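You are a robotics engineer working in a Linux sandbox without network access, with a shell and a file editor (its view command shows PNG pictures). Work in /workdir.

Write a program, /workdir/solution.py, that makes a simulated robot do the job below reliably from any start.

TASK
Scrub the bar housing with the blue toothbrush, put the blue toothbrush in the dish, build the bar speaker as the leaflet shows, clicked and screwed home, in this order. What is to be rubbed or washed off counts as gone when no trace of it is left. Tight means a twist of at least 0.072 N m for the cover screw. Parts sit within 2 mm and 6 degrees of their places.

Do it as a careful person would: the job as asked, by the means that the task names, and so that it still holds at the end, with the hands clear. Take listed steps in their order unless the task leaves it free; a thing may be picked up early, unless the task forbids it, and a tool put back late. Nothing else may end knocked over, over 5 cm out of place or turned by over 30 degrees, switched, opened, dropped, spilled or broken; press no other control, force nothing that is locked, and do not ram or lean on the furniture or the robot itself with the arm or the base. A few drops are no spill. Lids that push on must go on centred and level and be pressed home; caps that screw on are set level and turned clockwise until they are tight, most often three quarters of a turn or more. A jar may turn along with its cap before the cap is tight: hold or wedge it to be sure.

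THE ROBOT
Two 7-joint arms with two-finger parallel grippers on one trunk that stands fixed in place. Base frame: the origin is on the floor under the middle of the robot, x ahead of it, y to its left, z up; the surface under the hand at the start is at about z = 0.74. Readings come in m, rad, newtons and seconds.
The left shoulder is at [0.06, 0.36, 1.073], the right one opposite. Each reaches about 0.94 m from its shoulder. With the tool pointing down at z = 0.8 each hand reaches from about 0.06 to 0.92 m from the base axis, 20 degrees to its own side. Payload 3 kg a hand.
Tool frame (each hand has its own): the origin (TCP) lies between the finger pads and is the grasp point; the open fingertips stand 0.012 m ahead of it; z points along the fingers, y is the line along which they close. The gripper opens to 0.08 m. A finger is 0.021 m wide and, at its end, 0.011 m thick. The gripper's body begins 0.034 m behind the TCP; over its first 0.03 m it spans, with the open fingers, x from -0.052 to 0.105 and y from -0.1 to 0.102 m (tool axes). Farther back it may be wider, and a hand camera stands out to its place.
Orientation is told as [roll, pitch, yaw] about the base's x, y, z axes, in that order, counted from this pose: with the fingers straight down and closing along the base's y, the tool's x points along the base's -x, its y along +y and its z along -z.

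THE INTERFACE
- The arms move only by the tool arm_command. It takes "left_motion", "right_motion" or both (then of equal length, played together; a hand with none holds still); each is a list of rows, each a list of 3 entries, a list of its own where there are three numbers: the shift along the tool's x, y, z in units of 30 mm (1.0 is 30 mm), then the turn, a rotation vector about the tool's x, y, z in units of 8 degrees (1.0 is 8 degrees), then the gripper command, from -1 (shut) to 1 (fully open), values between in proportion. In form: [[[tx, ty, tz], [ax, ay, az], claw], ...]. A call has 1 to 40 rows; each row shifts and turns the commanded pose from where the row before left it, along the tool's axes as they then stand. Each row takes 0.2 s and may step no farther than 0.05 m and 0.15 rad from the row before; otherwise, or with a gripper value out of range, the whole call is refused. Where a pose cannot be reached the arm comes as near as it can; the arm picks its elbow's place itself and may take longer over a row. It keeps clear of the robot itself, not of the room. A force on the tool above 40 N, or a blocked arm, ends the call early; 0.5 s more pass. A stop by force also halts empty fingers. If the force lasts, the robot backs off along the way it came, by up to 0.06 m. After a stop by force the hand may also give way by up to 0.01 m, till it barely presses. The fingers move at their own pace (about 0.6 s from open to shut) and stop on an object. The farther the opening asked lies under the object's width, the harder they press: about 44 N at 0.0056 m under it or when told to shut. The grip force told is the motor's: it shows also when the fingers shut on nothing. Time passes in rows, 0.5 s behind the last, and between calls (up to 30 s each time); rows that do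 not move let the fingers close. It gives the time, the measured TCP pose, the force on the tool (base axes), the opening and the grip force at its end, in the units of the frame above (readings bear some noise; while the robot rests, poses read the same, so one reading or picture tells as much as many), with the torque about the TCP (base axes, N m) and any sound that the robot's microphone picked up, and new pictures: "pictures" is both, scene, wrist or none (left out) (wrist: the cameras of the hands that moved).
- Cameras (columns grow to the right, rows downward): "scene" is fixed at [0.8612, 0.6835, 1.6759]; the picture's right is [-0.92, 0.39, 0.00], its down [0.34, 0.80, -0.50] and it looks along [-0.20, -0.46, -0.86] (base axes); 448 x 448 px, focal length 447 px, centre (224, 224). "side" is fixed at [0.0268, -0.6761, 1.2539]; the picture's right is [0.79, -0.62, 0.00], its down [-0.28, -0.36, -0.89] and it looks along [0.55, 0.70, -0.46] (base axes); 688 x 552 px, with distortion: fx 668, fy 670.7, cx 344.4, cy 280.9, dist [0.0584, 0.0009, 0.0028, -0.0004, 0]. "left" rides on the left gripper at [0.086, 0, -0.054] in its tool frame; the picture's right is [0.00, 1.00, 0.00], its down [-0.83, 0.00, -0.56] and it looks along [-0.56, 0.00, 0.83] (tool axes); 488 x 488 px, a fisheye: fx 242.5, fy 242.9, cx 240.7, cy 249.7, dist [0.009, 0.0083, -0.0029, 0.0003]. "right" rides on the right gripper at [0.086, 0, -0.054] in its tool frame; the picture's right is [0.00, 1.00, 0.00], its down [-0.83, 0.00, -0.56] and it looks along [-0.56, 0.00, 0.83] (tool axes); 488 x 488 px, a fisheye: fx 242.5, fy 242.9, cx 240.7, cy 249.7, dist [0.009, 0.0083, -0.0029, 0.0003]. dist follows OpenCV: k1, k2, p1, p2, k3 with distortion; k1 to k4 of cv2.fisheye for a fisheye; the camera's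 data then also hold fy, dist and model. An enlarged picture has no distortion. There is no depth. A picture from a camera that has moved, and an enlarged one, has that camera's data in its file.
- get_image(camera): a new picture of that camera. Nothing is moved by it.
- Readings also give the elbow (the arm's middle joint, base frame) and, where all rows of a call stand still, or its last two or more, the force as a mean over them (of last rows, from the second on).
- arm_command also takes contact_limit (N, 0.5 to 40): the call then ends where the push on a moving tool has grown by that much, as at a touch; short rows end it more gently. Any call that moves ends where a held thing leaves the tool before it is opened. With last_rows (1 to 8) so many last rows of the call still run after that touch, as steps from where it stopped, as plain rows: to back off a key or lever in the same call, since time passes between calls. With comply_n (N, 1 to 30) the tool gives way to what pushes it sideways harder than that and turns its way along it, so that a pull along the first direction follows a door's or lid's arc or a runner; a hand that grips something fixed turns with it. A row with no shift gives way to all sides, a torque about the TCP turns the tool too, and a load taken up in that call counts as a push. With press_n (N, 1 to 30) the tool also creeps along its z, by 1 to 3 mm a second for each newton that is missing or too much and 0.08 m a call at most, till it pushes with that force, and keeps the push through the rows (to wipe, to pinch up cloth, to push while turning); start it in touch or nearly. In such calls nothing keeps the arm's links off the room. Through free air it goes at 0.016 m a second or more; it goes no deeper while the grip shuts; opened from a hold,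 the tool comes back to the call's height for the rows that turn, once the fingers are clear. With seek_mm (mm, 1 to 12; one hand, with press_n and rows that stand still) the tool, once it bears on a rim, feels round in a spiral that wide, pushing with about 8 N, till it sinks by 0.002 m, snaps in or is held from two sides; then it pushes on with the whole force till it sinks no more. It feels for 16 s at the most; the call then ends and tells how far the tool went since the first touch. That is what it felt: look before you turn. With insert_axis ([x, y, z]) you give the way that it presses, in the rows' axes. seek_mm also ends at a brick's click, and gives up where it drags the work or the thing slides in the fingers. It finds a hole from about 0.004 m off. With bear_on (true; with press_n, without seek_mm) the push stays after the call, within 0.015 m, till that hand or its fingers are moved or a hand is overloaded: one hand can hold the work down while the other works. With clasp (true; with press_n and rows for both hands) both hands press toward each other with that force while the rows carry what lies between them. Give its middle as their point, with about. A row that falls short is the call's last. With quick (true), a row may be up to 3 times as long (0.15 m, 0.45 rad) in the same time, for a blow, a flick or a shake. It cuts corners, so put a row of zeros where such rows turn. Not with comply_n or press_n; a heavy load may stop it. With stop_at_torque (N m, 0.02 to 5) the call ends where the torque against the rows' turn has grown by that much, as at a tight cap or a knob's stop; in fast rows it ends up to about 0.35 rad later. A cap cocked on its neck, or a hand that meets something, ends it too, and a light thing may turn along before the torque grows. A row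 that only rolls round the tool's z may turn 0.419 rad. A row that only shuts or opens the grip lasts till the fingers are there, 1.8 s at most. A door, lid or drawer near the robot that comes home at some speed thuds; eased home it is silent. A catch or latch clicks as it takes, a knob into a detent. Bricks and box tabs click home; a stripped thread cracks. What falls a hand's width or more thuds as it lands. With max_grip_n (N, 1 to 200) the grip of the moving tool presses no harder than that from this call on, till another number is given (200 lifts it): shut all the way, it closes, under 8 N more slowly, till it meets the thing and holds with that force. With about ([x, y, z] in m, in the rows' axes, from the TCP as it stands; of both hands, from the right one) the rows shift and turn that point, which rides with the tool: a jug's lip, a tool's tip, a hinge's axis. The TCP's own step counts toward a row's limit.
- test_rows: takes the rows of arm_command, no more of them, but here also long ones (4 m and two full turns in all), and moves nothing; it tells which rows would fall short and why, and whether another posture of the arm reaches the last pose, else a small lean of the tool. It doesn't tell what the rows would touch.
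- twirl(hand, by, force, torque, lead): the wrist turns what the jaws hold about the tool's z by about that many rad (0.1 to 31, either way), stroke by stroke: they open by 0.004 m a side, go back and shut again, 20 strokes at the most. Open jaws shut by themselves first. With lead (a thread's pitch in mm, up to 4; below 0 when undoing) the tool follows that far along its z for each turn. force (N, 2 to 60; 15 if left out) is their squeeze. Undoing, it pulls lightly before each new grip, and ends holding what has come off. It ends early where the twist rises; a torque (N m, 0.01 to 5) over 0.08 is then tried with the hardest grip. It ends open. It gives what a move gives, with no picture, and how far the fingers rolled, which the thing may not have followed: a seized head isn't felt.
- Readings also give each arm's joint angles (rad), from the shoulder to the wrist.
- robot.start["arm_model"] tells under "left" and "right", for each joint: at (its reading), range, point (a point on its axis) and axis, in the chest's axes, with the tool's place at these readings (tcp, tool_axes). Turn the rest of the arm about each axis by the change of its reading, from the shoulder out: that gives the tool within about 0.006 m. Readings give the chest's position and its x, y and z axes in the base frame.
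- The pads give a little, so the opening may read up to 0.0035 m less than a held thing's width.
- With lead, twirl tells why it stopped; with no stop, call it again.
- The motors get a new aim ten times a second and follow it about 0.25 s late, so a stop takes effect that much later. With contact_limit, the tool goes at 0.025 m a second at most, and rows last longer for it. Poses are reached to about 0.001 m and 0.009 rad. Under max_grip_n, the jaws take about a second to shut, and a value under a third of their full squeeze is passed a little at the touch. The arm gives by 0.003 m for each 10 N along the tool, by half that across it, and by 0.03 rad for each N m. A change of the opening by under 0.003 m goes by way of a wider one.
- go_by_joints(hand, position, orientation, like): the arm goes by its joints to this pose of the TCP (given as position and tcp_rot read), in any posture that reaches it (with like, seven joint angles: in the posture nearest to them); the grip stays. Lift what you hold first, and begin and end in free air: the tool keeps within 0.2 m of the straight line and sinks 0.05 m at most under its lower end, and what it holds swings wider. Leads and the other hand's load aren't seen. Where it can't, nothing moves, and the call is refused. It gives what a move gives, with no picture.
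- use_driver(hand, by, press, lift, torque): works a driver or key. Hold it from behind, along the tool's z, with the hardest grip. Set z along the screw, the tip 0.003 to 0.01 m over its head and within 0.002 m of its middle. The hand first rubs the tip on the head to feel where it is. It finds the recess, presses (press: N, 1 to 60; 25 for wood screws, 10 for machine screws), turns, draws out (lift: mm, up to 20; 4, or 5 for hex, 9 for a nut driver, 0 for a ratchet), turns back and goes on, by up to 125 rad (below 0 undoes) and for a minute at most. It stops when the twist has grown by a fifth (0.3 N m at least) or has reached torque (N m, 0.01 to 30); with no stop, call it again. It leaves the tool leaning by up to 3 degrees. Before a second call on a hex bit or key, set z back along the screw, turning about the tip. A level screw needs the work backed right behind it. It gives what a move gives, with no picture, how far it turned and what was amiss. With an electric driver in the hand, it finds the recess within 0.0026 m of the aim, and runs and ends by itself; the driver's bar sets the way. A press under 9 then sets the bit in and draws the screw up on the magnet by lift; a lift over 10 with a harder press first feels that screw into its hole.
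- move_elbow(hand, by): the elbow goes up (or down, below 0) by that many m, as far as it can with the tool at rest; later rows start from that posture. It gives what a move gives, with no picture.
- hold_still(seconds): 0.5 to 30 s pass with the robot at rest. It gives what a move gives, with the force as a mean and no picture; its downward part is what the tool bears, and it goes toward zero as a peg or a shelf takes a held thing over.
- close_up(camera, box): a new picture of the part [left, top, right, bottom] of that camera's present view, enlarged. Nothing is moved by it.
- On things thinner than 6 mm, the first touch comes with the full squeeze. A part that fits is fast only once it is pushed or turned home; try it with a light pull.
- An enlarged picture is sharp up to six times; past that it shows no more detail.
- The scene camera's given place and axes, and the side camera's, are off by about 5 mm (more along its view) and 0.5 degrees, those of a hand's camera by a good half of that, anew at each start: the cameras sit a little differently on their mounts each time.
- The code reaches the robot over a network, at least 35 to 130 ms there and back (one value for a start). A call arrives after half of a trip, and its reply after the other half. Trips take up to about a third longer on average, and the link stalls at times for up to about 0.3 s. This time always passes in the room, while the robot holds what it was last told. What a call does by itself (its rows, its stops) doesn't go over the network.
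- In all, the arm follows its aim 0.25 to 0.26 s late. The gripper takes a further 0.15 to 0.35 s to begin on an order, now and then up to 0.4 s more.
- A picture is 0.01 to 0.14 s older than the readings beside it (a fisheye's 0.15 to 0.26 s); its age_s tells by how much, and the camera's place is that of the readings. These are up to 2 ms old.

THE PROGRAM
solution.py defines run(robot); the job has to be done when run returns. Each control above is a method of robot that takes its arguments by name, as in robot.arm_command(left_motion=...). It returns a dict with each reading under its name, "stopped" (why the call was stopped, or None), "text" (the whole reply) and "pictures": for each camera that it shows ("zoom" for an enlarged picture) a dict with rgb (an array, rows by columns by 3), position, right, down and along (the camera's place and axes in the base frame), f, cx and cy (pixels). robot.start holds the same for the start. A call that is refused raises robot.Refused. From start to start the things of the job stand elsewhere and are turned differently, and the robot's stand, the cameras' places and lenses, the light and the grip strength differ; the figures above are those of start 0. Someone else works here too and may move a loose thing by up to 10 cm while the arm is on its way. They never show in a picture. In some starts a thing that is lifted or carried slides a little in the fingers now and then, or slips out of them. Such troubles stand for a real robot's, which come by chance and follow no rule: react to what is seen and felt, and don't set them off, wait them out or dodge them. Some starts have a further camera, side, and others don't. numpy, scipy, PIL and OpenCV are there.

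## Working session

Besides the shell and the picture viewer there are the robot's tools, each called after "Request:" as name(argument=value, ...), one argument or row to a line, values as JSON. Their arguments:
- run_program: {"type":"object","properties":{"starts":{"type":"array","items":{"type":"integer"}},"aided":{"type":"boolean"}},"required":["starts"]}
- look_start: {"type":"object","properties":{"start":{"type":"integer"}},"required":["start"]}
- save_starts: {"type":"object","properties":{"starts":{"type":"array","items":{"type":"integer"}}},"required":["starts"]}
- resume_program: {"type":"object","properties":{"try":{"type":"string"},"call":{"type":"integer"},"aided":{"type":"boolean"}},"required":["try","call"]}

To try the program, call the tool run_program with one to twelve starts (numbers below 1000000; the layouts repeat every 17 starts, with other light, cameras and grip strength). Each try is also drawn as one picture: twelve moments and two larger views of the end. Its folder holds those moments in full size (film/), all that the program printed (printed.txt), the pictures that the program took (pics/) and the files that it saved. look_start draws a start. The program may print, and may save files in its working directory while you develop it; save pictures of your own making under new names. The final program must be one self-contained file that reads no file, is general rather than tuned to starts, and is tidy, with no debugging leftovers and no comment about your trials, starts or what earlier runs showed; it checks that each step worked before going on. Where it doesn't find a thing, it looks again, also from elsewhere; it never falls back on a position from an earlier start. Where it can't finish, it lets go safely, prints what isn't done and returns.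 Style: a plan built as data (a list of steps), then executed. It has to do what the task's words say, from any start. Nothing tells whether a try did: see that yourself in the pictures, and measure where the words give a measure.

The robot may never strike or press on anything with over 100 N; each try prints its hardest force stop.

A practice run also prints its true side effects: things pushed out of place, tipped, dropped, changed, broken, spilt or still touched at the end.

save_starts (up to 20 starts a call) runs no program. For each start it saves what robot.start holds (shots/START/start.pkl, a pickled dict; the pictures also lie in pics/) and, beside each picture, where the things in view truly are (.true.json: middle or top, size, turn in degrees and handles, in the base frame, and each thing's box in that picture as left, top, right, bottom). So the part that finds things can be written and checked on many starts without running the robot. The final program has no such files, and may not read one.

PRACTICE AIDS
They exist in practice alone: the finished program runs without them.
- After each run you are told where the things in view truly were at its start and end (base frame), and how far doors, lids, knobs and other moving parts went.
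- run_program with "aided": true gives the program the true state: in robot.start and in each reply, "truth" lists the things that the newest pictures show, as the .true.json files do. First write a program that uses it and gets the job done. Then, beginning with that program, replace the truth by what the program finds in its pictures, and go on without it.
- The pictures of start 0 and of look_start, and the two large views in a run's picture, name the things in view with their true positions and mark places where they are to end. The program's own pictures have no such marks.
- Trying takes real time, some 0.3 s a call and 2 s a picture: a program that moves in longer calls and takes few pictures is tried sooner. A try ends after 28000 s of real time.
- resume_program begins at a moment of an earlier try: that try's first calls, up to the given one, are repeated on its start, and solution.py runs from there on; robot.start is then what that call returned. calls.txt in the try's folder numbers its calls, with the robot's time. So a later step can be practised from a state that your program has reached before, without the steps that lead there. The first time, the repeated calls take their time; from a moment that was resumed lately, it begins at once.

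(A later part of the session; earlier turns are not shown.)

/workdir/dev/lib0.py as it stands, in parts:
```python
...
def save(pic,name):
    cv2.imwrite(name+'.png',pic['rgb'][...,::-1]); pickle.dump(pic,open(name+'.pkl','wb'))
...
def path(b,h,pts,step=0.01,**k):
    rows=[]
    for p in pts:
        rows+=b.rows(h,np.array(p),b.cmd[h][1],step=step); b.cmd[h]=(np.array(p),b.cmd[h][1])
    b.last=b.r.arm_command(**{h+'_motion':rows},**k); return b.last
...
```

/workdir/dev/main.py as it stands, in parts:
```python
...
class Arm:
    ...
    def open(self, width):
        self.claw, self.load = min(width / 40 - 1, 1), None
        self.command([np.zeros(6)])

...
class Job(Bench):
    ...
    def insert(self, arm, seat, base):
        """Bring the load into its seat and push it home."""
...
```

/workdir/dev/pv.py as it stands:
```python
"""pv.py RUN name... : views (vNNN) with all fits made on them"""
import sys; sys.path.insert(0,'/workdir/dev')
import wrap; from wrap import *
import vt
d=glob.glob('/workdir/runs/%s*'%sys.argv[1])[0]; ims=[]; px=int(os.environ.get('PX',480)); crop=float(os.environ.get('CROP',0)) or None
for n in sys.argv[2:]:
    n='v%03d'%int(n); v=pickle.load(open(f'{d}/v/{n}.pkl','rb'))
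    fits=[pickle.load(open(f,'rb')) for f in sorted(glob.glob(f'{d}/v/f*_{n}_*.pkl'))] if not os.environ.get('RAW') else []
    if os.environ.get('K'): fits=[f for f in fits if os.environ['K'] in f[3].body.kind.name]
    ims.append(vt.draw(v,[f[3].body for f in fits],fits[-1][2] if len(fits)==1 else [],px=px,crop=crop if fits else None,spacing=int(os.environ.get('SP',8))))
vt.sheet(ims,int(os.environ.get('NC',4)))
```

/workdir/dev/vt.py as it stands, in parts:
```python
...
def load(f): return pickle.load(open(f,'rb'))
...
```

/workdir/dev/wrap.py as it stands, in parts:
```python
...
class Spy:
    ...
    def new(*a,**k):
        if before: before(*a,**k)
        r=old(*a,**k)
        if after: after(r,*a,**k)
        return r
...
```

```bash
cd /workdir && W=170 dev/lgm 044 17 20 | grep -v "pic v" | grep -v search
```

```text
 527 896 1024 STEP 17 fit the screw
 528 900 1026 . arm r 11 [ 588.1 -409. 94.4] [-0.5 24. -0.1] F [0.1 1.2 0.8] o20.3 
 530 901 1030 grasp screw right [ -2.5 2.5 20.8 -0. -0. -45. ] open 19 cost 0.8
 531 905 1033 . arm r 1 [ 588.2 -408.7 94.6] [-0.6 23.9 -0.2] F [-0.8 -0.2 0.1] o19.6 
 532 908 1036 . arm r 13 [ 527.6 -405.5 60.2] [ -0.1 -0.4 -44.9] F [ 0.2 -0.1 0.7] o19.6 
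 534 910 1039 fit screw [ 530.2 -409.8 -0. 0. -0. -0. ] d [ 0.1 -0.7 -0. 0. -0. -0. ] e0.66 c0.71 o1.00 n1227 v087 v088
 535 911 1040 . arm r 1 [ 527.9 -407.4 50.4] [ -0.1 -0.4 -44.8] F [0.3 0.1 0.3] o19.6 
 536 912 1041 . arm r 6 conta=4 [ 527.8 -407.7 21.3] [ -0.1 -0.4 -44.8] F [-0.5 -0.2 -0.1] o19.6 
 537 914 1043 . arm r 1 [ 527.8 -407.7 21.3] [ -0.1 -0.4 -44.8] F [-0.6 -1.1 0.2] o8.0 
 539 919 1049 . arm r 14 [ 473. -108.1 92. ] [-0.2 -0.8 -0.2] F [ 0.6 -0.3 -0.7] o8.0 
 540 920 1051 . arm r 4 conta=6 [ 472.7 -108.9 77.3] [-0.6 -0.6 -0.2] F [ 0.3 -0.4 -0.7] o8.0 
 542 922 1054 fit screw [ 476.8 -109.2 56.1 -1.2 -0.3 44.8] d [ 0.8 0. 0.1 -0. -0.8 0. ] e0.82 c0.69 o1.00 n311 v089
 542 922 1054 fit cover [516.7 71.3 30.9 -0.2 -0. -0.6] d [-0. -0.4 -0. 0. 0. -0.1] e0.54 c0.88 o1.00 n1832 v089
 543 923 1055 . arm r 2 [ 472.5 -109.8 77.8] [-0.4 -0.2 -0.2] F [ 0.4 -0.2 -0.7] o8.0 
 544 925 1058 . arm r 6 conta=3 [ 471.8 -109.3 61.1] [-0.5 -0.1 -0.2] F [-0.3 0.5 0.3] o8.0 
 545 926 1060 . arm r 5 conta=3 [ 472. -108.9 59. ] [-0.5 -0.1 -0.2] F [0.8 0.2 0.4] o8.0 TOUCH
 546 928 1066 . arm r 8 press=2 [ 472.1 -108.8 59. ] [-0.4 -0.2 -0.2] F [-0.8 -0.3 2.7] o8.0 
 548 930 1071 . arm r 1 [ 472.1 -108.7 59. ] [-0.4 -0.2 -0.2] F [-0.5 0.5 0.5] o8.0 
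 549 931 1073 . arm r 1 [ 472.1 -108.7 69.2] [-0.4 -0.2 -0.2] F [1.5 0.2 0.3] o8.0 
 550 933 1075 . arm r 5 [ 472.8 -108.7 95.9] [-0.1 0.6 -1.1] F [-0.3 -0.4 0.6] o8.0 
 551 934 1076 . arm r 4 conta=6 [ 472.7 -110. 76.7] [-0.1 0.6 -1. ] F [ 0.2 -0.3 0.3] o8.0 
 553 936 1079 fit screw [ 476.4 -110.3 55.4 -0.2 0.1 44. ] d [ 0.1 0. 0. -0. -0.3 0. ] e0.82 c0.71 o1.00 n311 v090
 553 936 1079 fit cover [517. 71.5 30.9 -0.2 -0. -0.5] d [ 0.3 0.3 -0. 0. 0. 0. ] e0.55 c0.88 o1.00 n1799 v090
 554 937 1080 . arm r 2 [ 472.8 -109.3 76.7] [-0.2 0.6 -1. ] F [ 0.2 0.2 -0.3] o8.0 
 555 939 1083 . arm r 6 conta=3 [ 472.7 -109.2 61.7] [-0.2 0.6 -1. ] F [-0.4 0.7 0.3] o8.0 
 556 940 1085 . arm r 5 conta=3 [ 473. -109.3 59. ] [-0.2 0.6 -1. ] F [-0.4 1.3 -0.1] o8.0 TOUCH
 557 942 1091 . arm r 8 press=2 [ 472.8 -109.5 53.9] [-0.1 0.6 -1. ] F [-0.8 -0.1 1.7] o8.0 
 559 945 1096 . arm r 1 [ 473. -109.6 53.4] [ 0. 1.1 -1. ] F [-0.8 -0.4 -0.1] o10.6 
 560 946 1097 . arm r 1 [ 472.7 -108.3 89.6] [ 0. 1. -1.1] F [-0.3 0. 0.2] o10.6 
 562 947 1099 fit cover [516.1 71.7 30.9 -0.2 -0. -0.6] d [-0.9 0.1 -0. 0. -0. -0.1] e0.64 c0.83 o1.00 n1925 v091
 562 947 1099 fit screw [ 475.6 -109.6 33.7 -0.1 0.1 44.4] d [-0.1 -0.6 -0. 0. 0. 0. ] e0.72 c0.81 o1.00 n312 v091
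 562 947 1099 STEP 18 fit the screw
 563 950 1101 . arm r 8 [ 576.4 -317.1 90.6] [ 0.1 24.4 0.2] F [-0.1 0.4 0.7] o10.6 
 565 952 1105 grasp screw right [ -3. 1.8 20.8 -0. 0. -30. ] open 19 cost 0.9
 566 954 1107 . arm r 1 [ 576.4 -316.9 90.7] [ 0.1 24.4 0.2] F [-0.4 -0.3 0.4] o18.9 
 567 957 1109 . arm r 9 [ 517.7 -314.2 62. ] [ -0.4 0.3 -29.9] F [-0.5 0.1 -0.5] o18.9 
 569 959 1112 fit screw [ 520.6 -316.2 0. -0. -0. 0. ] d [ 0.8 -0.4 0. -0. -0. 0. ] e0.67 c0.75 o1.00 n1237 v092 v093
 570 960 1113 . arm r 1 [ 517.7 -314.3 50.3] [ -0.4 0.4 -29.8] F [-1. -0.7 0.3] o18.9 
 571 962 1114 . arm r 6 conta=4 [ 517.3 -313.6 20.4] [ -0.4 0.3 -29.8] F [ 0. -0.1 -0.1] o18.9 
 572 963 1116 . arm r 1 [ 517.2 -313.7 20.4] [ -0.4 0.3 -29.8] F [-0.2 0.9 -0.5] o7.9 
 574 970 1124 . arm r 22 [474.9 253.2 93.5] [-0.1 0.5 -0.5] F [-0.1 -0.3 0.7] o7.9 
 575 971 1126 . arm r 4 conta=6 [474.6 253.7 75.5] [-0.1 0.5 -0.5] F [-0.9 0.5 0.2] o7.9 
 577 972 1128 fit screw [479.3 253.8 55.4 -0.1 -0.6 29.6] d [ 0.7 0.1 0.1 0.2 -0.8 0. ] e0.82 c0.72 o1.00 n326 v094
 577 972 1129 fit cover [513.8 71. 30.9 -0.2 -0. -0.6] d [-2.3 -0.7 0. 0. -0. 0. ] e0.36 c0.99 o1.00 n1835 v094
 578 974 1130 . arm r 2 [471.7 252. 75.9] [-0.3 1.1 -0.5] F [ 0.3 0.9 -0.4] o7.9 
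 579 976 1132 . arm r 6 conta=3 [473.2 251.3 59. ] [-0.4 1.1 -0.5] F [-1. -1.4 -0.1] o7.9 
 580 977 1135 . arm r 5 conta=3 [473.6 252.3 57.9] [-0.4 1.1 -0.5] F [ 0. -0.2 0.7] o7.9 TOUCH
 581 979 1140 . arm r 8 press=2 [473.2 252.3 52.9] [-0.4 1.1 -0.5] F [ 0.1 -0.4 2. ] o7.9 
 583 981 1145 . arm r 1 [473.3 252.3 52.9] [-0.4 1.1 -0.5] F [0.7 0.1 0.8] o7.9 
 584 982 1147 . arm r 1 [472.7 251.6 52.6] [-0.4 1.1 -0.5] F [-0.3 -0.4 -0.1] o10.6 
 585 983 1148 . arm r 1 [472.9 251.7 88.1] [-0.4 1.1 -0.5] F [-0.6 -0.6 0.2] o10.6 
 587 984 1150 fit cover [514.4 70.7 30.9 -0.2 -0. -0.8] d [ 0.6 -0.3 0. 0. 0. -0.1] e0.48 c0.99 o1.00 n1496 v095
 587 984 1150 fit screw [477. 251.7 32.6 -0.2 0. 29.2] d [-1.3 -0.5 -0. 0. -0. 0. ] e0.75 c0.79 o1.00 n322 v095
 587 984 1150 STEP 19 fit the screw
 588 988 1154 . arm r 15 [ 565.5 -209.1 90.8] [ 0.2 24.5 0.1] F [-0.2 0.2 0.5] o10.6 
 590 990 1158 grasp screw right [ 2.5 2.5 20.8 0. 0. 45. ] open 19 cost 3.4
 591 993 1159 . arm r 1 [ 565.4 -208.7 90.8] [ 0.1 24.5 0. ] F [ 0.8 -0.5 -0.4] o18.5 
 592 996 1162 . arm r 13 [ 512.1 -206.6 61.4] [ 0.1 0.1 44.8] F [0.1 0.1 1.3] o18.5 
 594 998 1165 fit screw [ 509.7 -208.7 0.1 -0. -0. 0. ] d [ 0.1 0. 0.1 -0. -0. 0. ] e0.75 c0.82 o1.00 n1266 v096 v097
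 595 999 1166 . arm r 1 [ 512.1 -206. 50.7] [ 0.1 0.2 44.7] F [-0.1 0.2 0.2] o18.5 
 596 1001 1168 . arm r 6 conta=4 [ 513.3 -206.6 21.9] [ 0.1 0.2 44.7] F [ 0. 0.3 -0.2] o18.5 
 597 1002 1169 . arm r 1 [ 511.8 -206. 21.1] [ 0.1 0.2 44.8] F [-0.2 -0.8 0.4] o18.5 
 598 1003 1170 . arm r 1 [ 511.8 -206.1 21.1] [ 0.1 0.2 44.8] F [0.6 0.9 1.2] o7.8 
 600 1007 1176 . arm r 10 [ 553.8 -109.3 95.1] [-0.2 0.6 -0.6] F [-0.4 0.7 0.5] o7.8 
 601 1008 1179 . arm r 4 conta=6 [ 553.5 -112. 77.8] [-0.2 0.6 -1. ] F [0.1 1.1 1.2] o7.8 
 603 1010 1182 fit screw [ 551.1 -112.1 56.9 -0.1 -0.1 -46. ] d [ 1.1 0. 0. 0. -0.4 -0. ] e0.78 c0.86 o1.00 n321 v098
 603 1010 1182 fit cover [515.6 70.9 30.9 -0.2 -0. -0.4] d [ 1.2 0.2 0. -0. -0. 0.4] e0.83 c1.00 o1.00 n783 v098
 604 1011 1184 . arm r 2 [ 555.1 -110.8 78. ] [-0.2 0.6 -0.5] F [ 0.5 0.5 -0.5] o7.8 
 605 1013 1186 . arm r 6 conta=3 [ 553.8 -110.5 61.3] [-0.2 0.6 -0.5] F [-0.4 -0.1 0.3] o7.8 
 606 1014 1189 . arm r 5 conta=3 [ 554.5 -110.5 58.6] [-0.2 0.6 -0.5] F [ 1.1 -0.3 0.4] o7.8 TOUCH
 607 1016 1196 . arm r 8 press=2 [ 554.5 -110.3 58.6] [-0.2 0.6 -0.5] F [-0.8 -0.8 2.5] o7.8 
 609 1018 1200 . arm r 1 [ 554.2 -110.9 68.1] [-0.2 0.6 -0.5] F [ 0.9 -0.8 -0.1] o7.8 
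 610 1020 1203 . arm r 5 [ 555.7 -110.8 95.8] [-0.3 1. -0.4] F [ 0. 0.9 -0.3] o7.8 
 611 1021 1205 . arm r 4 conta=6 [ 555.9 -110.2 76.9] [-0.3 1. -0.5] F [ 0. -0.2 0.2] o7.8 
 613 1023 1208 fit screw [ 553.4 -110.2 56. -0.5 0.1 -45.4] d [ 0.1 -0. -0. -0. -0. 0. ] e0.80 c0.82 o1.00 n322 v099
 613 1023 1208 fit cover [515.3 71.1 30.9 -0.2 -0. -0.4] d [-0.3 0.2 -0. 0. 0. 0. ] e0.83 c1.00 o1.00 n756 v099
 614 1024 1210 . arm r 2 [ 555. -109.6 77.1] [-0.3 1. -0.4] F [-0.3 0. 0.4] o7.8 
 615 1026 1212 . arm r 6 conta=3 [ 554.8 -109.2 61.4] [-0.3 1. -0.5] F [ 0.1 -0.5 0.6] o7.8 
 616 1027 1214 . arm r 5 conta=3 [ 554.5 -110.1 58.7] [-0.3 1. -0.5] F [ 0.3 -0.2 1.1] o7.8 TOUCH
 617 1029 1220 . arm r 8 press=2 [ 554.6 -110. 58.7] [-0.3 1. -0.4] F [-0.4 -0.3 0.8] o7.8 
 619 1031 1225 . arm r 1 [ 554.3 -110.4 68.3] [-0.3 1. -0.4] F [-0.3 0. -0.5] o7.8 
 620 1033 1228 . arm r 5 [ 553.8 -110.9 95.3] [-0.1 0.3 -0.4] F [-0.6 0.3 -0.2] o7.8 
 621 1034 1229 . arm r 4 conta=6 [ 555.2 -110.2 76.5] [ 0. 0.3 -0.4] F [ 0.1 -0.1 -0.3] o7.8 
 623 1036 1232 fit screw [ 553.1 -110.3 55.6 0.2 -0.2 -45.4] d [ 0. 0. -0. -0. -0. 0.] e0.80 c0.84 o1.00 n322 v100
 623 1036 1232 fit cover [515.1 71.2 30.9 -0.2 -0. -0.3] d [-0.2 0.1 -0. 0. 0. 0. ] e0.83 c1.00 o1.00 n780 v100
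 624 1037 1234 . arm r 2 [ 555.3 -110.4 76.6] [-0.1 0.3 -0.4] F [ 0.8 -0.3 0.4] o7.8 
 625 1039 1236 . arm r 6 conta=3 [ 554.6 -109.5 61. ] [-0.1 0.3 -0.4] F [-0.3 0.3 -0.3] o7.8 
 626 1041 1242 . arm r 5 conta=3 [ 554.7 -109.9 53.5] [-0.1 0.3 -0.4] F [ 0.7 -0.5 -0.7] o7.8 TOUCH
 627 1044 1257 . arm r 8 press=2 seek_=3 [ 555.6 -109.8 53.5] [-0.1 0.3 -0.4] F [ 0.6 -0.2 0.3] o7.8 the right tool went since the first touch: [0.0009, 0.0, 0.0] stopped
 629 1047 1264 . arm r 1 [ 555.3 -109.8 53.5] [-0.1 0.3 -0.4] F [ 0.5 -0.4 0.9] o10.9 
 630 1048 1265 . arm r 1 [ 555.2 -110.5 88.9] [-0.1 0.3 -0.5] F [ 0.1 0. -0.4] o10.9 
 632 1049 1267 fit cover [514.6 72.1 30.9 -0.2 -0. -0.3] d [-0.5 0.9 -0. 0. 0. 0.1] e0.76 c1.00 o1.00 n918 v101
 632 1049 1267 fit screw [ 551.5 -109.7 33.8 -0.1 -0.1 -45.2] d [-0.7 -0.6 -0. 0. -0. 0. ] e0.65 c0.91 o1.00 n161 v101
 632 1049 1267 STEP 20 fit the screw
 633 1052 1270 . arm r 9 [699.4 -79.3 92.1] [ 0.2 24.2 60.1] F [ 0.3 0.2 -0.1] o10.9 
 635 1054 1281 grasp screw right [ 1.3 -2.3 23.6 0. -20. -60. ] open 19 cost 11.7
 636 1063 1287 . arm r 1 [699.4 -79.3 92.1] [ 0.1 24.2 60. ] F [ 0.1 0.3 -0.2] o18.8 
 637 1070 1292 . arm r 31 [ 671.4 -130.4 62.2] [ -0.2 -20.2 -60.2] F [0.4 1.2 0.4] o18.8 
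 639 1072 1294 fit screw [ 671.5 -129. 0.2 -0. 0. -0. ] d [-0. -0.1 0.2 -0. 0. -0. ] e0.76 c0.70 o1.00 n1230 v102 v103
 640 1073 1295 . arm r 1 [ 672.6 -131.2 53.6] [ 0. -19.9 -60.3] F [-0.6 0.9 0.2] o18.8 
 641 1074 1297 . arm r 6 conta=4 [ 673.4 -131.3 25.3] [ 0.1 -19.9 -60.2] F [-0.6 -0.7 0.3] o18.8 
 642 1075 1298 . arm r 1 [ 673.5 -131.7 23.9] [ 0.1 -19.9 -60.2] F [0.2 0.4 0.5] o18.8 
 643 1077 1299 . arm r 1 [ 673.4 -131.7 24.1] [ 0.1 -19.9 -60.2] F [-0.1 0.1 0.7] o8.1 
 645 1082 1306 . arm r 16 [557.6 253.7 98.7] [ -0.3 -19.7 -0.4] F [-0.7 -0.1 -1.3] o8.1 
 646 1084 1309 . arm r 7 conta=6 [557.6 252. 67.1] [ -0.2 -19.7 -0.5] F [-0.1 -0.2 -0.1] o8.1 
 648 1085 1312 fit screw [553.2 252.7 51.6 10.7 4.7 60.1] d [-1.1 0.7 8. 1.5 11.5 0.1] e0.51 c0.70 o0.85 n335 v104
 648 1085 1312 fit cover [514.4 72.2 30.9 -0.2 -0. -0.2] d [-0.2 0.1 0. 0. -0. 0.1] e0.60 c0.98 o1.00 n984 v104
 649 1087 1314 . arm r 3 [554.3 253.1 66.8] [ -2. -31.3 0.5] F [-0.8 0.4 0.1] o8.1 
 650 1088 1316 . arm r 2 conta=3 [555.3 251.7 62.7] [ -1.9 -31.3 0.5] F [ 0.6 -0.7 -0.8] o8.1 
 651 1089 1319 . arm r 9 conta=3 [555.3 251.9 62.5] [ -1.9 -31.3 0.6] F [-1.1 0.2 0.5] o8.1 TOUCH
 652 1091 1328 . arm r 8 press=2 [555.2 252. 62.5] [ -2. -31.3 0.6] F [-0.6 0.8 0.7] o8.1 
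 654 1093 1333 . arm r 1 [554.2 252.1 71.4] [ -2. -31.2 0.6] F [ 0.7 -0.8 0.4] o8.1 
 654 1093 1333 SETBACK the screw cannot be set down as it is held
 654 1093 1334 SETBACK the screw cannot be set down as it is held
 654 1093 1334 SETBACK the screw cannot be set down as it is held
 654 1093 1334 SETBACK the screw cannot be set down as it is held
 654 1093 1334 SETBACK the screw cannot be set down as it is held
```

```bash
cd /workdir && for r in 039 040 041 042 043 044; do awk -v r=$r '/ STEP /{s=$0} /heard/{n=split(s,a," "); sub(/.*heard/,"heard"); print r, a[5], a[7], a[8], a[9], $0}' runs/$r*/log.txt; done; grep -rh -o "heard: [a-z ,]*" runs/0[0-3]*/printed.txt | sort | uniq -c; W=175 dev/lgm 043 8 8 | grep -v "pic v" | tail -32
```

```text
043 9 the blue plug heard: snap
043 10 the clamp  heard: snap stopped in row 8 (left hand): it sank and bears again, or is held from two sides; the commanded pose is now the measured one
043 10 the clamp  heard: pop stopped in row 8 (left hand): it sank and bears again, or is held from two sides; the commanded pose is now the measured one
043 10 the clamp  heard: snap
043 11 the clamp  heard: snap
044 15 the rubber foot heard: snap
044 15 the rubber foot heard: pop
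044 16 the rubber foot heard: snap
      1 heard: click
      4 heard: snap
      1 heard: thud
 204 362 251 . arm l 19 [515.9 -50.9 81.2] [ 0. 0. -149.7] F [-0.3 0.3 -1.4] o34.7 
 205 363 252 . arm l 2 conta=6 [515.4 -49.2 72.2] [ 0.1 0. -149.6] F [ 0.4 0.3 -1. ] o34.7 
 207 364 255 fit driver [513.6 -50.3 45.1 -0.4 1.1 0.2] d [-1.7 -1.1 -0.1 -0.4 1.1 -0.2] e0.51 c0.72 o1.00 n2859 v043
 207 364 255 fit housing [515.4 68.5 -0. 0. -0. 0.3] d [ 0.2 -0.2 0. -0. 0. 0.1] e0.57 c0.71 o1.00 n2261 v043
 208 366 257 . arm l 2 [517.3 -48.8 72.7] [ 0.2 1.2 -149.6] F [-0.4 1.4 -0.8] o34.7 
 209 368 259 . arm l 7 conta=3 [517.3 -47.9 53.9] [ 0.2 1.2 -149.6] F [ 0.3 0.9 -1. ] o34.7 
 210 369 261 . arm l 6 conta=3 [517. -48.3 49.1] [ 0.2 1.2 -149.6] F [-1.3 -0.4 0.1] o34.7 TOUCH
 211 372 265 . arm l 8 press=3 [517. -49. 47.6] [ 0.3 1.2 -149.6] F [-1. -2. 1.2] o34.7 
 213 373 269 . arm l 1 [516.9 -48.9 47.5] [ 0.3 1.2 -149.6] F [-3.2 -1.7 2. ] o34.7 
 214 374 271 . arm l 1 [517.1 -48.2 56.5] [ 0.2 1.2 -149.6] F [-0.5 0.1 -1.3] o34.7 
 215 376 273 . arm l 5 [518.1 -49.2 81.6] [ -0.1 1.5 -149.1] F [ 0.3 -0.8 -1.4] o34.7 
 216 377 274 . arm l 2 conta=6 [517.4 -48.8 71.3] [ -0.1 1.5 -149.1] F [ 0.4 0.3 -0.3] o34.7 
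 218 378 277 fit driver [516.1 -49.5 44.2 0.5 -0.1 0.7] d [-0.1 -0. -0.1 0.1 0. -0. ] e0.52 c0.71 o1.00 n2849 v044
 218 378 277 fit housing [515.9 68.5 -0. 0. -0. 0.3] d [ 0.4 -0. 0. 0. 0. 0.1] e0.55 c0.75 o1.00 n2190 v044
 219 380 278 . arm l 2 [517.6 -48.8 71.7] [ -0.1 1.5 -149.1] F [ 0.3 -0.8 -0.8] o34.7 
 220 382 280 . arm l 7 conta=3 [518.1 -47.5 53.7] [ -0.1 1.5 -149.1] F [ 0.7 -0.5 0.3] o34.7 
 221 383 283 . arm l 6 conta=3 [517.4 -48.7 48.5] [ -0.1 1.5 -149.1] F [-0.1 -1.4 -0.6] o34.7 TOUCH
 222 386 287 . arm l 8 press=3 [517. -48.9 47.9] [ 0. 1.6 -149.1] F [-2.5 -1.6 1.9] o34.7 
 224 387 290 . arm l 1 [516.8 -48.9 47.8] [ -0.1 1.6 -149.1] F [-0.9 -0.8 0.3] o34.7 
 225 388 291 . arm l 1 [516.6 -49.6 57.8] [ -0.1 1.5 -149.1] F [-0.4 -1.3 0.1] o34.7 
 226 390 293 . arm l 5 [518.3 -48.6 82.2] [ 0.1 1.1 -149.6] F [ 0.2 -0.2 -1.2] o34.7 
 227 391 295 . arm l 3 conta=6 [518.6 -47.9 71.6] [ 0.2 1.1 -149.6] F [ 0.2 0.6 -1. ] o34.7 
 229 393 298 fit driver [517.3 -48.9 44.6 0.2 -0. 0.3] d [-0. -0. -0.1 0.1 -0.1 0.1] e0.52 c0.66 o1.00 n2849 v045
 229 393 298 fit housing [515.4 68.5 -0. 0. -0. 0.4] d [-0.4 0. 0. -0. 0. 0.1] e0.55 c0.74 o1.00 n2181 v045
 230 394 299 . arm l 2 [518.7 -47.9 71.8] [ 0.2 1.1 -149.6] F [ 1.1 0.2 -1. ] o34.7 
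 231 396 301 . arm l 7 conta=3 [517.7 -48.6 53.4] [ 0.2 1.1 -149.6] F [-0.1 0.8 -1.2] o34.7 
 232 398 303 . arm l 6 conta=3 [517.2 -49.1 48.2] [ 0.1 1.1 -149.6] F [-0.7 -0.2 -1.3] o34.7 TOUCH
 233 406 320 . arm l 8 press=3 seek_=3 [512.7 -48.3 44.9] [ 0.3 0.2 -149.1] F [ 1.2 -1.1 0.7] o34.7 the left tool went since the first touch: [-0.0046, 0.0005, -0.0031] stoppe
 235 408 323 . arm l 1 [512.7 -48.3 44.9] [ 0.3 0.2 -149.1] F [-0.2 -0.4 0.6] o37.3 
 236 409 324 . arm l 1 [513.5 -48.3 79.2] [ 0.3 0.3 -149.1] F [-0.1 0.8 -0.1] o37.3 
 238 410 326 fit housing [513.8 69.1 -0. 0. -0. -0.1] d [-1.6 0.6 0. -0. 0. -0.5] e0.58 c0.85 o1.00 n3399 v046
 238 410 326 fit driver [512.5 -48.7 17.7 -0.1 0.1 1.2] d [-1.1 0.2 0.1 -0.1 0.1 1.2] e0.54 c0.75 o1.00 n3246 v046awk: fatal: cannot open file `runs/039*/log.txt' for reading: No such file or directory
awk: fatal: cannot open file `runs/040*/log.txt' for reading: No such file or directory
```

```bash
cd /workdir && K=driver PX=640 NC=2 python3 dev/pv.py 043 43 46 && cp /tmp/a.png /tmp/b.png && RAW=1 PX=640 NC=2 python3 dev/pv.py 043 43 46 && python3 -c "
from PIL import Image
a,b=Image.open('/tmp/a.png'),Image.open('/tmp/b.png'); c=Image.new('RGB',(a.width,a.height*2)); c.paste(a,(0,0)); c.paste(b,(0,a.height)); c.save('/tmp/a.png')"; cat dev/vt.py
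```

```text
"""vision tools for development"""
import sys,glob,pickle,time; sys.path.insert(0,'/workdir/dev')
from main import *
import main
from scipy.optimize import least_squares
np.set_printoptions(precision=2,suppress=True,linewidth=170)
def load(f): return pickle.load(open(f,'rb'))
CAL={'left':([-0.4,1,-1.2],[-2.1,-1.4,-0.5],[0.71,0.76,0.04]),'right':([0.9,-0.6,2.1],[1.7,0.9,-2.1],[1.78,-0.53,0.38])}
def camera_of(p):
    u,_,v=np.linalg.svd(np.array([p['right'],p['down'],p['along']]).T); return frame(p['position']*1000,u@v)
def old(f,hand=None,cal=True,opening=80,mat=None):
    """a view from an earlier experiment on start 0"""
    p=load(f if f.endswith('.pkl') else '/workdir/runs/%s_start0/%s.pkl'%tuple(f.split('/')))
    hand=hand or p.get('hand') or ('left' if 'left' in f else 'right'); C=camera_of(p); m=MOUNT
    if cal:
        t,r,b=map(np.array,CAL[hand]); C=frame(b)@C; m=MOUNT@nudged(np.eye(4),np.r_[t,np.degrees(r/1000)]); p['cx']+=.5; p['cy']+=.5
    if 'open' in p: opening=p['open'][hand]*1000
    v=View(p,Eye(m,np.float32([-.2,.12,4.9]) if mat is None else mat),C@inv(MOUNT),opening); v.name=f[-14:]; v.raw=p
    return v
def draw(v,bodies,others=(),px=None,gamma=.6,crop=None,spacing=6):
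    k=(px or 488)/488; o=np.zeros(2); im=v.rgb
    if crop:
        c,s=v.project(bodies[0].middle); h=crop*s; o=c-h; k=(px or 488)/2/h
    im=cv2.warpAffine(im,np.array([[k,0,-o[0]*k],[0,k,-o[1]*k]]),(px or 488,)*2,flags=cv2.INTER_CUBIC)
    im=(255*(np.clip(im[...,::-1],0,255)/255.)**gamma).astype(np.uint8).copy()
    for n,b in enumerate(bodies):
        P=v.outline(b,[*others,*[x for x in bodies if x is not b]],spacing/k)[0]
        if len(P):
            for u in (v.project(carried(b.pose,P))[0]-o)*k: cv2.circle(im,tuple((u*16).astype(int)),12,[(0,255,0),(255,0,255),(0,255,255)][n%3],-1,cv2.LINE_AA,4)
    cv2.putText(im,getattr(v,'name',''),(2,12),0,0.45,(0,255,255)); return im
def sheet(ims,nc,out='/tmp/a.png'):
    h=max(i.shape[0] for i in ims); w=max(i.shape[1] for i in ims); nc=min(nc,len(ims))
    S=np.zeros((h*((len(ims)+nc-1)//nc),w*nc,3),np.uint8)
    for k,i in enumerate(ims): S[h*(k//nc):h*(k//nc)+i.shape[0],w*(k%nc):w*(k%nc)+i.shape[1]]=i
    cv2.imwrite(out,S)
def xyz(T): return np.r_[T[:3,3]-[0,0,TABLE],Rotation.from_matrix(T[:3,:3]).as_euler('xyz',degrees=True)]
def dims(make,d,groups,free=None,win=1.0,spread=(2,2,.01,.01,.01,2),sig=1.5):
    """fit dimensions d (dict) of the shape make(**d); groups = [(pose, views[, spread])]"""
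    d=dict(d); d0=dict(d); free=free or list(d); groups=[list(g) for g in groups]
    for share in (1,1,.7,.5,.35,.3):
        S=make(**d); K=Kind('x',S); rows=[]; J=[]
        alts=[make(**{**d,k:d[k]+.02}) for k in free]
        def pts(shape,idx):
            e=np.vstack([s.edges for s in shape.solids]+shape.lines); return e
        # move samples with the nearest corner of the base shape
        def nodes(s): return np.vstack([np.array(x.src) for x in s.solids]+[l[:,:2].reshape(-1,3) for l in s.lines])
        N0=nodes(S); D=[(nodes(a)-N0)/.02 for a in alts]
        E=np.vstack([s.edges for s in S.solids]+S.lines); cnt=np.ceil(norm(E[:,1]-E[:,0],axis=1)/1.2).astype(int); ei=np.repeat(np.arange(len(E)),cnt)
        own=np.concatenate([[i]*len(s.edges) for i,s in enumerate(S.solids)]+[[len(S.solids)+i]*len(l) for i,l in enumerate(S.lines)])
        nown=np.concatenate([[i]*len(s.src) for i,s in enumerate(S.solids)]+[[len(S.solids)+i]*2*len(l) for i,l in enumerate(S.lines)])
        from scipy.spatial import cKDTree
        tr=cKDTree(np.c_[N0,nown*1e3]); ia=tr.query(np.c_[E[:,0],own*1e3])[1]; ib=tr.query(np.c_[E[:,1],own*1e3])[1]; ts=cKDTree(S.edges[0])
        for gi,g in enumerate(groups):
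            b=Body(K,g[0])
            for v in g[1]:
                P,Dd,L=v.outline(b,[])
                if not len(P): continue
                j,m,s,L,bl=edge_equations(v,b,frame(b.middle),P,Dd,L,win*share)
                e=ei[ts.query(P)[1]]; t=(norm(P-E[e,0],axis=1)/norm(E[e,1]-E[e,0],axis=1))[:,None]
                jd=np.stack([(((1-t)*x[ia[e]]+t*x[ib[e]])@b.pose[:3,:3].T*j[:,:3]).sum(1) for x in D],1)
                jj=np.zeros((len(P),6*len(groups))); jj[:,6*gi:6*gi+6]=j[:,:6]; rows.append((np.c_[jd,jj],m,s,L,bl))
        J,m,s,L,bl=map(np.concatenate,zip(*rows)); sp=np.r_[[sig]*len(free),np.concatenate([g[2] if len(g)>2 else spread for g in groups])]; x=np.zeros(J.shape[1])
        for _ in range(6):
            w=s*L/40/bl**2/(1+((m-J@x)/np.maximum(bl,win*share/2))**2); A=(J.T*w)@J+np.diag(sp**-2.); x=np.linalg.solve(A,(J.T*w)@m)
        for k,dx in zip(free,x): d[k]+=dx
        for gi,g in enumerate(groups):
            c=frame(Body(K,g[0]).middle); g[0]=c@nudged(np.eye(4),x[len(free)+6*gi:][:6])@inv(c)@g[0]
    sd=np.sqrt(np.diag(inv(A)))
    print(', '.join('%s=%.2f(%.2f)'%(k,d[k],e) for k,e in zip(free,sd)),'| support %.2f'%((s*np.exp(-((m-J@x)/bl)**2/8))@L/L.sum()),*[xyz(g[0]) for g in groups])
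    K=Kind('x',make(**d)); return [(Body(K,g[0]),g[1]) for g in groups]
_init=Solid.__init__
def _i(self,points,*a,**k): _init(self,points,*a,**k); self.src=np.array(points,float)
Solid.__init__=_i
def show(res,px=400,nc=4,**k): sheet([draw(v,[b],px=px,**k) for b,vs in res for v in vs],nc)
def survey(s):
    d=glob.glob(f'/workdir/runs/00[89]_start{s}')[0]; st=load(f'/workdir/shots/{s}/start.pkl'); vs=[]; truth=[]
    eyes={h:Eye(MOUNT,mat_tint(st['pictures'][h]['rgb'])) for h in ('left','right')}
    for k in range(10):
        p=load(f'{d}/s{k}.pkl'); v=View(p,eyes['left' if k<6 else 'right'],camera_of(p)@inv(MOUNT),80); v.name=f'L{s} s{k}'; v.raw=p; vs.append(v)
        for t in p['truth'] or []:
            if 'centre' in t and not any(t['name']==u['name'] and norm(np.subtract(t['centre'],u['centre']))<.004 for u in truth): truth.append(t)
    return vs,truth,p['H']*1000
def rgb_mosaic(views,area,height,cell=1.0,others=()):
    for v in views:
        for k in range(3): v.maps['c%d'%k]=np.ascontiguousarray(v.rgb[...,k])
    g=Grid(*area,cell); m=mosaic(views,['c2','c1','c0'],g,height,others)[0]
    im=(255*(np.clip(np.dstack([m[k] for k in ('c2','c1','c0')]),0,255)/255)**.7).astype(np.uint8)
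    return im.copy(),g
def mark(im,g,bodies,col=(0,255,0)):
    for b in bodies:
        r,c=g.index(b.corners); cv2.polylines(im,[cv2.convexHull(np.c_[c,r].astype(np.int32))],True,col,1)
    return im[::-1,::-1].copy()
KINDS={k.name:k for k in vars(main).values() if isinstance(k,Kind)}
```

View /tmp/a.png

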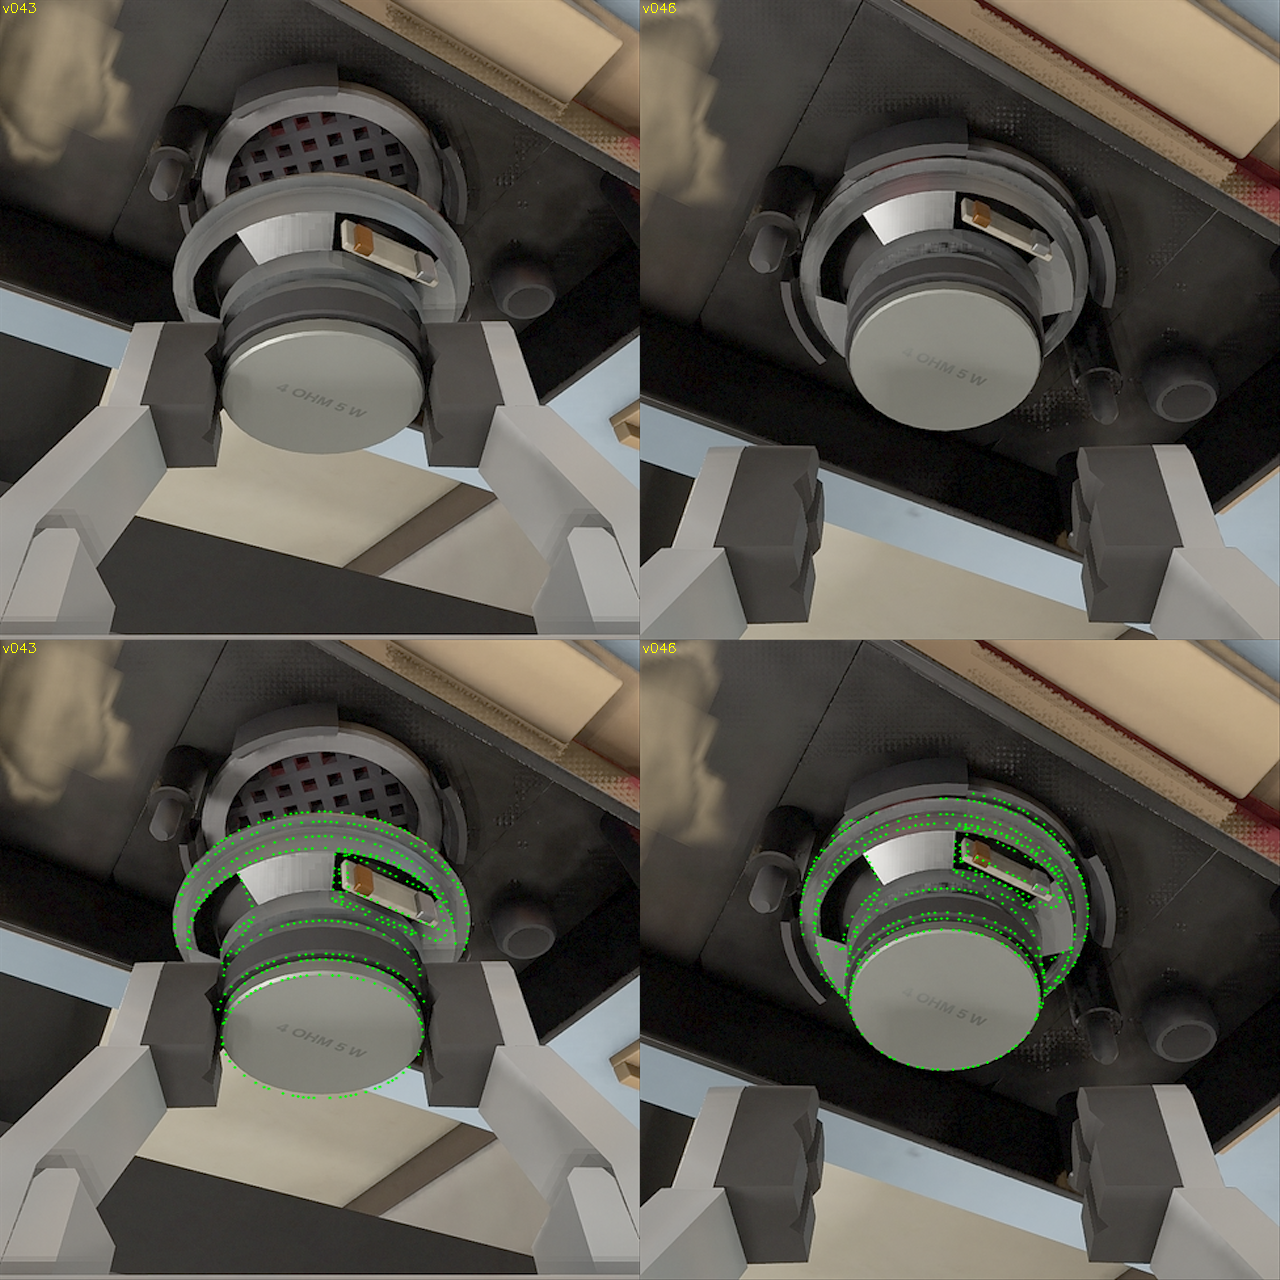

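```bash
cd /workdir && ls runs/001* runs/002* runs/003* | head -60; W=150 dev/lgm 043 11 13 | grep -v "pic v" | grep -A5 -E "conta=3" | grep -v "^--" | cut -c1-150
```

```text
runs/002_start0:
calls.txt
film
film.png
pics
printed.txt
solution.py

runs/003_start0:
calls.txt
film
film.png
pics
printed.txt
solution.py
 369 614 632 . arm l 2 conta=3 [515.4 -45.2 68.8] [ -0.2 0.8 -90. ] F [-0.7 -0.5 0.4] o14.8 
 370 616 637 . arm l 7 conta=3 [515.3 -46.1 59.9] [ -0.1 0.4 -90. ] F [-0.2 -1.6 0.2] o14.8 TOUCH heard: snap
 371 618 641 . arm l 8 press=6 [515.3 -46.2 59.8] [ 0. 0.4 -90. ] F [-2.1 1.4 5.6] o14.8 
 373 620 645 . arm l 1 [515.1 -46.1 59.8] [ 0. 0.5 -90.1] F [ 1.4 -3.1 -0.2] o14.8 
 374 621 647 . arm l 1 [515.7 -45.1 60. ] [ 0.1 0.9 -90.1] F [-0.4 -0.7 1.3] o17.5 
 375 622 648 . arm l 1 [515.4 -46.2 94.2] [ 0. 0.9 -90.1] F [0. 0.5 0.8] o17.5 
 377 624 651 fit housing [515.6 71.4 -0. 0. -0. -0.3] d [-0.4 0.3 -0. 0. 0. 0. ] e0.61 c0.82 o1.00 n2880 v064
 394 653 684 . arm l 6 conta=3 [517.2 251.6 55.3] [ 0.2 0.3 -90.4] F [ 0.5 -0.1 0.4] o21.2 
 395 655 687 . arm l 8 conta=3 [516.2 251.8 44.1] [ 0.2 0.3 -90.4] F [-0.3 0.4 -0.2] o21.2 TOUCH
 396 657 693 . arm l 8 press=10 [516.8 251.8 43.9] [ 0.2 0.2 -90.4] F [-2.9 1. 10.6] o21.2 
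 398 659 697 . arm l 1 [516.1 252.1 44.2] [ 0.3 0.3 -90.4] F [-0.2 -1. 1.1] o21.2 
 399 660 699 . arm l 1 [515.2 252.4 44.1] [ 0.3 0.3 -90.4] F [0.3 0.2 0.9] o25.3 
 400 661 700 . arm l 1 [516.3 252.4 80.1] [ 0.3 0.3 -90.4] F [-0.7 1.2 -0.6] o25.3 
 402 662 702 fit housing [515.4 71.5 -0. 0. -0. -0.2] d [-0.5 0.4 -0. -0. -0. 0.1] e0.62 c0.49 o1.00 n2723 v068
 420 696 738 . arm l 6 conta=3 [ 515.3 -109.1 55.5] [ -0.3 0.4 -90.1] F [0.2 0.4 0.1] o21.2 
 421 698 743 . arm l 8 conta=3 [ 514.9 -109.3 44.3] [ -0.3 0.4 -90.1] F [-0.3 -1.6 -0.5] o21.2 TOUCH
 422 700 749 . arm l 8 press=10 [ 515.2 -109.8 44.2] [ -0.1 0.2 -90. ] F [-0.9 3.1 9.4] o21.2 
 424 702 755 . arm l 1 [ 514.8 -109.2 44.2] [ -0.2 0.2 -90.1] F [ 0.2 -1.3 2.2] o21.2 
 425 703 757 . arm l 1 [ 514.9 -108.6 42.7] [ -0.2 0.2 -90.1] F [-0.4 0.5 0. ] o25.2 
 426 704 758 . arm l 1 [ 515. -108.7 78.4] [ -0.2 0.2 -90.1] F [ 0.3 -0.1 -0.3] o25.2 
 428 706 760 fit housing [515.4 71.5 -0. 0. -0. -0.2] d [-0. -0. -0. 0. 0. 0.] e0.58 c0.90 o1.00 n2543 v072ls: cannot access 'runs/001*': No such file or directory
```

```bash
cd /workdir && python3 - <<'P'
import sys; sys.path.insert(0,'dev')
import wrap,pickle
v=pickle.load(open('runs/043_start0/v/v046.pkl','rb'))
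for t in v.truth: print(t)
P
ls /workdir /workdir/dev /tmp/*.png 2>/dev/null | head -70
```

```text
{'name': 'blue toothbrush', 'centre': [0.76, 0.229, 0.758], 'size': [0.189, 0.013, 0.018], 'yaw': -90.0, 'tilt': 180, 'foot_top_z': [0.749, 0.767]}
{'name': 'bar housing', 'centre': [0.514, 0.069, 0.764], 'size': [0.4, 0.096, 0.031], 'yaw': -90.0, 'tilt': 0, 'foot_top_z': [0.749, 0.78]}
{'name': 'bar dish', 'top': [0.775, -0.015, 0.744], 'size': [0.228, 0.058], 'yaw': -90.0}
{'name': 'bar cover', 'centre': [0.659, 0.106, 0.754], 'size': [0.4, 0.096, 0.028], 'yaw': -90.0, 'tilt': 0, 'foot_top_z': [0.74, 0.767]}
{'name': 'driver gasket', 'centre': [0.514, 0.188, 0.755], 'size': [0.058, 0.058, 0.005], 'yaw': -122.0, 'tilt': 0, 'foot_top_z': [0.753, 0.758]}
{'name': 'bar driver', 'centre': [0.513, -0.048, 0.771], 'size': [0.058, 0.058, 0.026], 'yaw': -89.0, 'tilt': 0, 'foot_top_z': [0.758, 0.784]}
{'name': 'bass tube', 'centre': [0.628, 0.512, 0.755], 'size': [0.023, 0.023, 0.031], 'yaw': -124.0, 'tilt': 0, 'foot_top_z': [0.74, 0.771]}
{'name': 'driver gasket', 'centre': [0.514, -0.049, 0.755], 'size': [0.058, 0.058, 0.005], 'yaw': -135.0, 'tilt': 0, 'foot_top_z': [0.753, 0.758]}
{'name': 'bar driver', 'centre': [0.514, 0.187, 0.771], 'size': [0.058, 0.058, 0.026], 'yaw': 90.0, 'tilt': 0, 'foot_top_z': [0.758, 0.784]}
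{'name': 'bass tube', 'centre': [0.783, 0.385, 0.755], 'size': [0.023, 0.023, 0.031], 'yaw': 30.0, 'tilt': 0, 'foot_top_z': [0.74, 0.771]}
{'name': 'bar battery', 'centre': [0.513, 0.125, 0.766], 'size': [0.022, 0.064, 0.018], 'yaw': 90.0, 'tilt': 7, 'foot_top_z': [0.753, 0.779]}
{'name': 'main board', 'centre': [0.514, 0.07, 0.773], 'size': [0.07, 0.05, 0.015], 'yaw': -90.0, 'tilt': 0, 'foot_top_z': [0.766, 0.781]}
{'name': 'driver clamp', 'centre': [0.423, 0.151, 0.751], 'size': [0.086, 0.016, 0.022], 'yaw': -94.0, 'tilt': 0, 'foot_top_z': [0.74, 0.762]}
{'name': 'rubber foot', 'centre': [0.526, -0.362, 0.747], 'size': [0.018, 0.018, 0.015], 'yaw': -3.0, 'tilt': 0, 'foot_top_z': [0.74, 0.755]}
{'name': 'driver clamp', 'centre': [0.887, 0.376, 0.751], 'size': [0.086, 0.016, 0.022], 'yaw': -130.0, 'tilt': 0, 'foot_top_z': [0.74, 0.762]}
{'name': 'rubber foot', 'centre': [0.481, -0.375, 0.747], 'size': [0.018, 0.018, 0.015], 'yaw': -113.0, 'tilt': 0, 'foot_top_z': [0.74, 0.755]}
/tmp/a.png
/tmp/b.png
/tmp/leaf.png
/tmp/leaf0.png
/tmp/m_left_a.png
/tmp/m_left_b.png
/tmp/m_right_a.png
/tmp/m_right_b.png
/tmp/m_scene_a.png
/tmp/m_scene_b.png

/workdir:
dev
pics
runs
shots
solution.py
src
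start0

/workdir/dev:
__pycache__
ba0.py
ba1.py
ba2.py
build.sh
ed.py
go
lg
lgm
lib0.py
main.py
meas.py
mont.py
mosaic.py
pv.py
sh.py
ts.py
viz.py
vt.py
wrap.py
```

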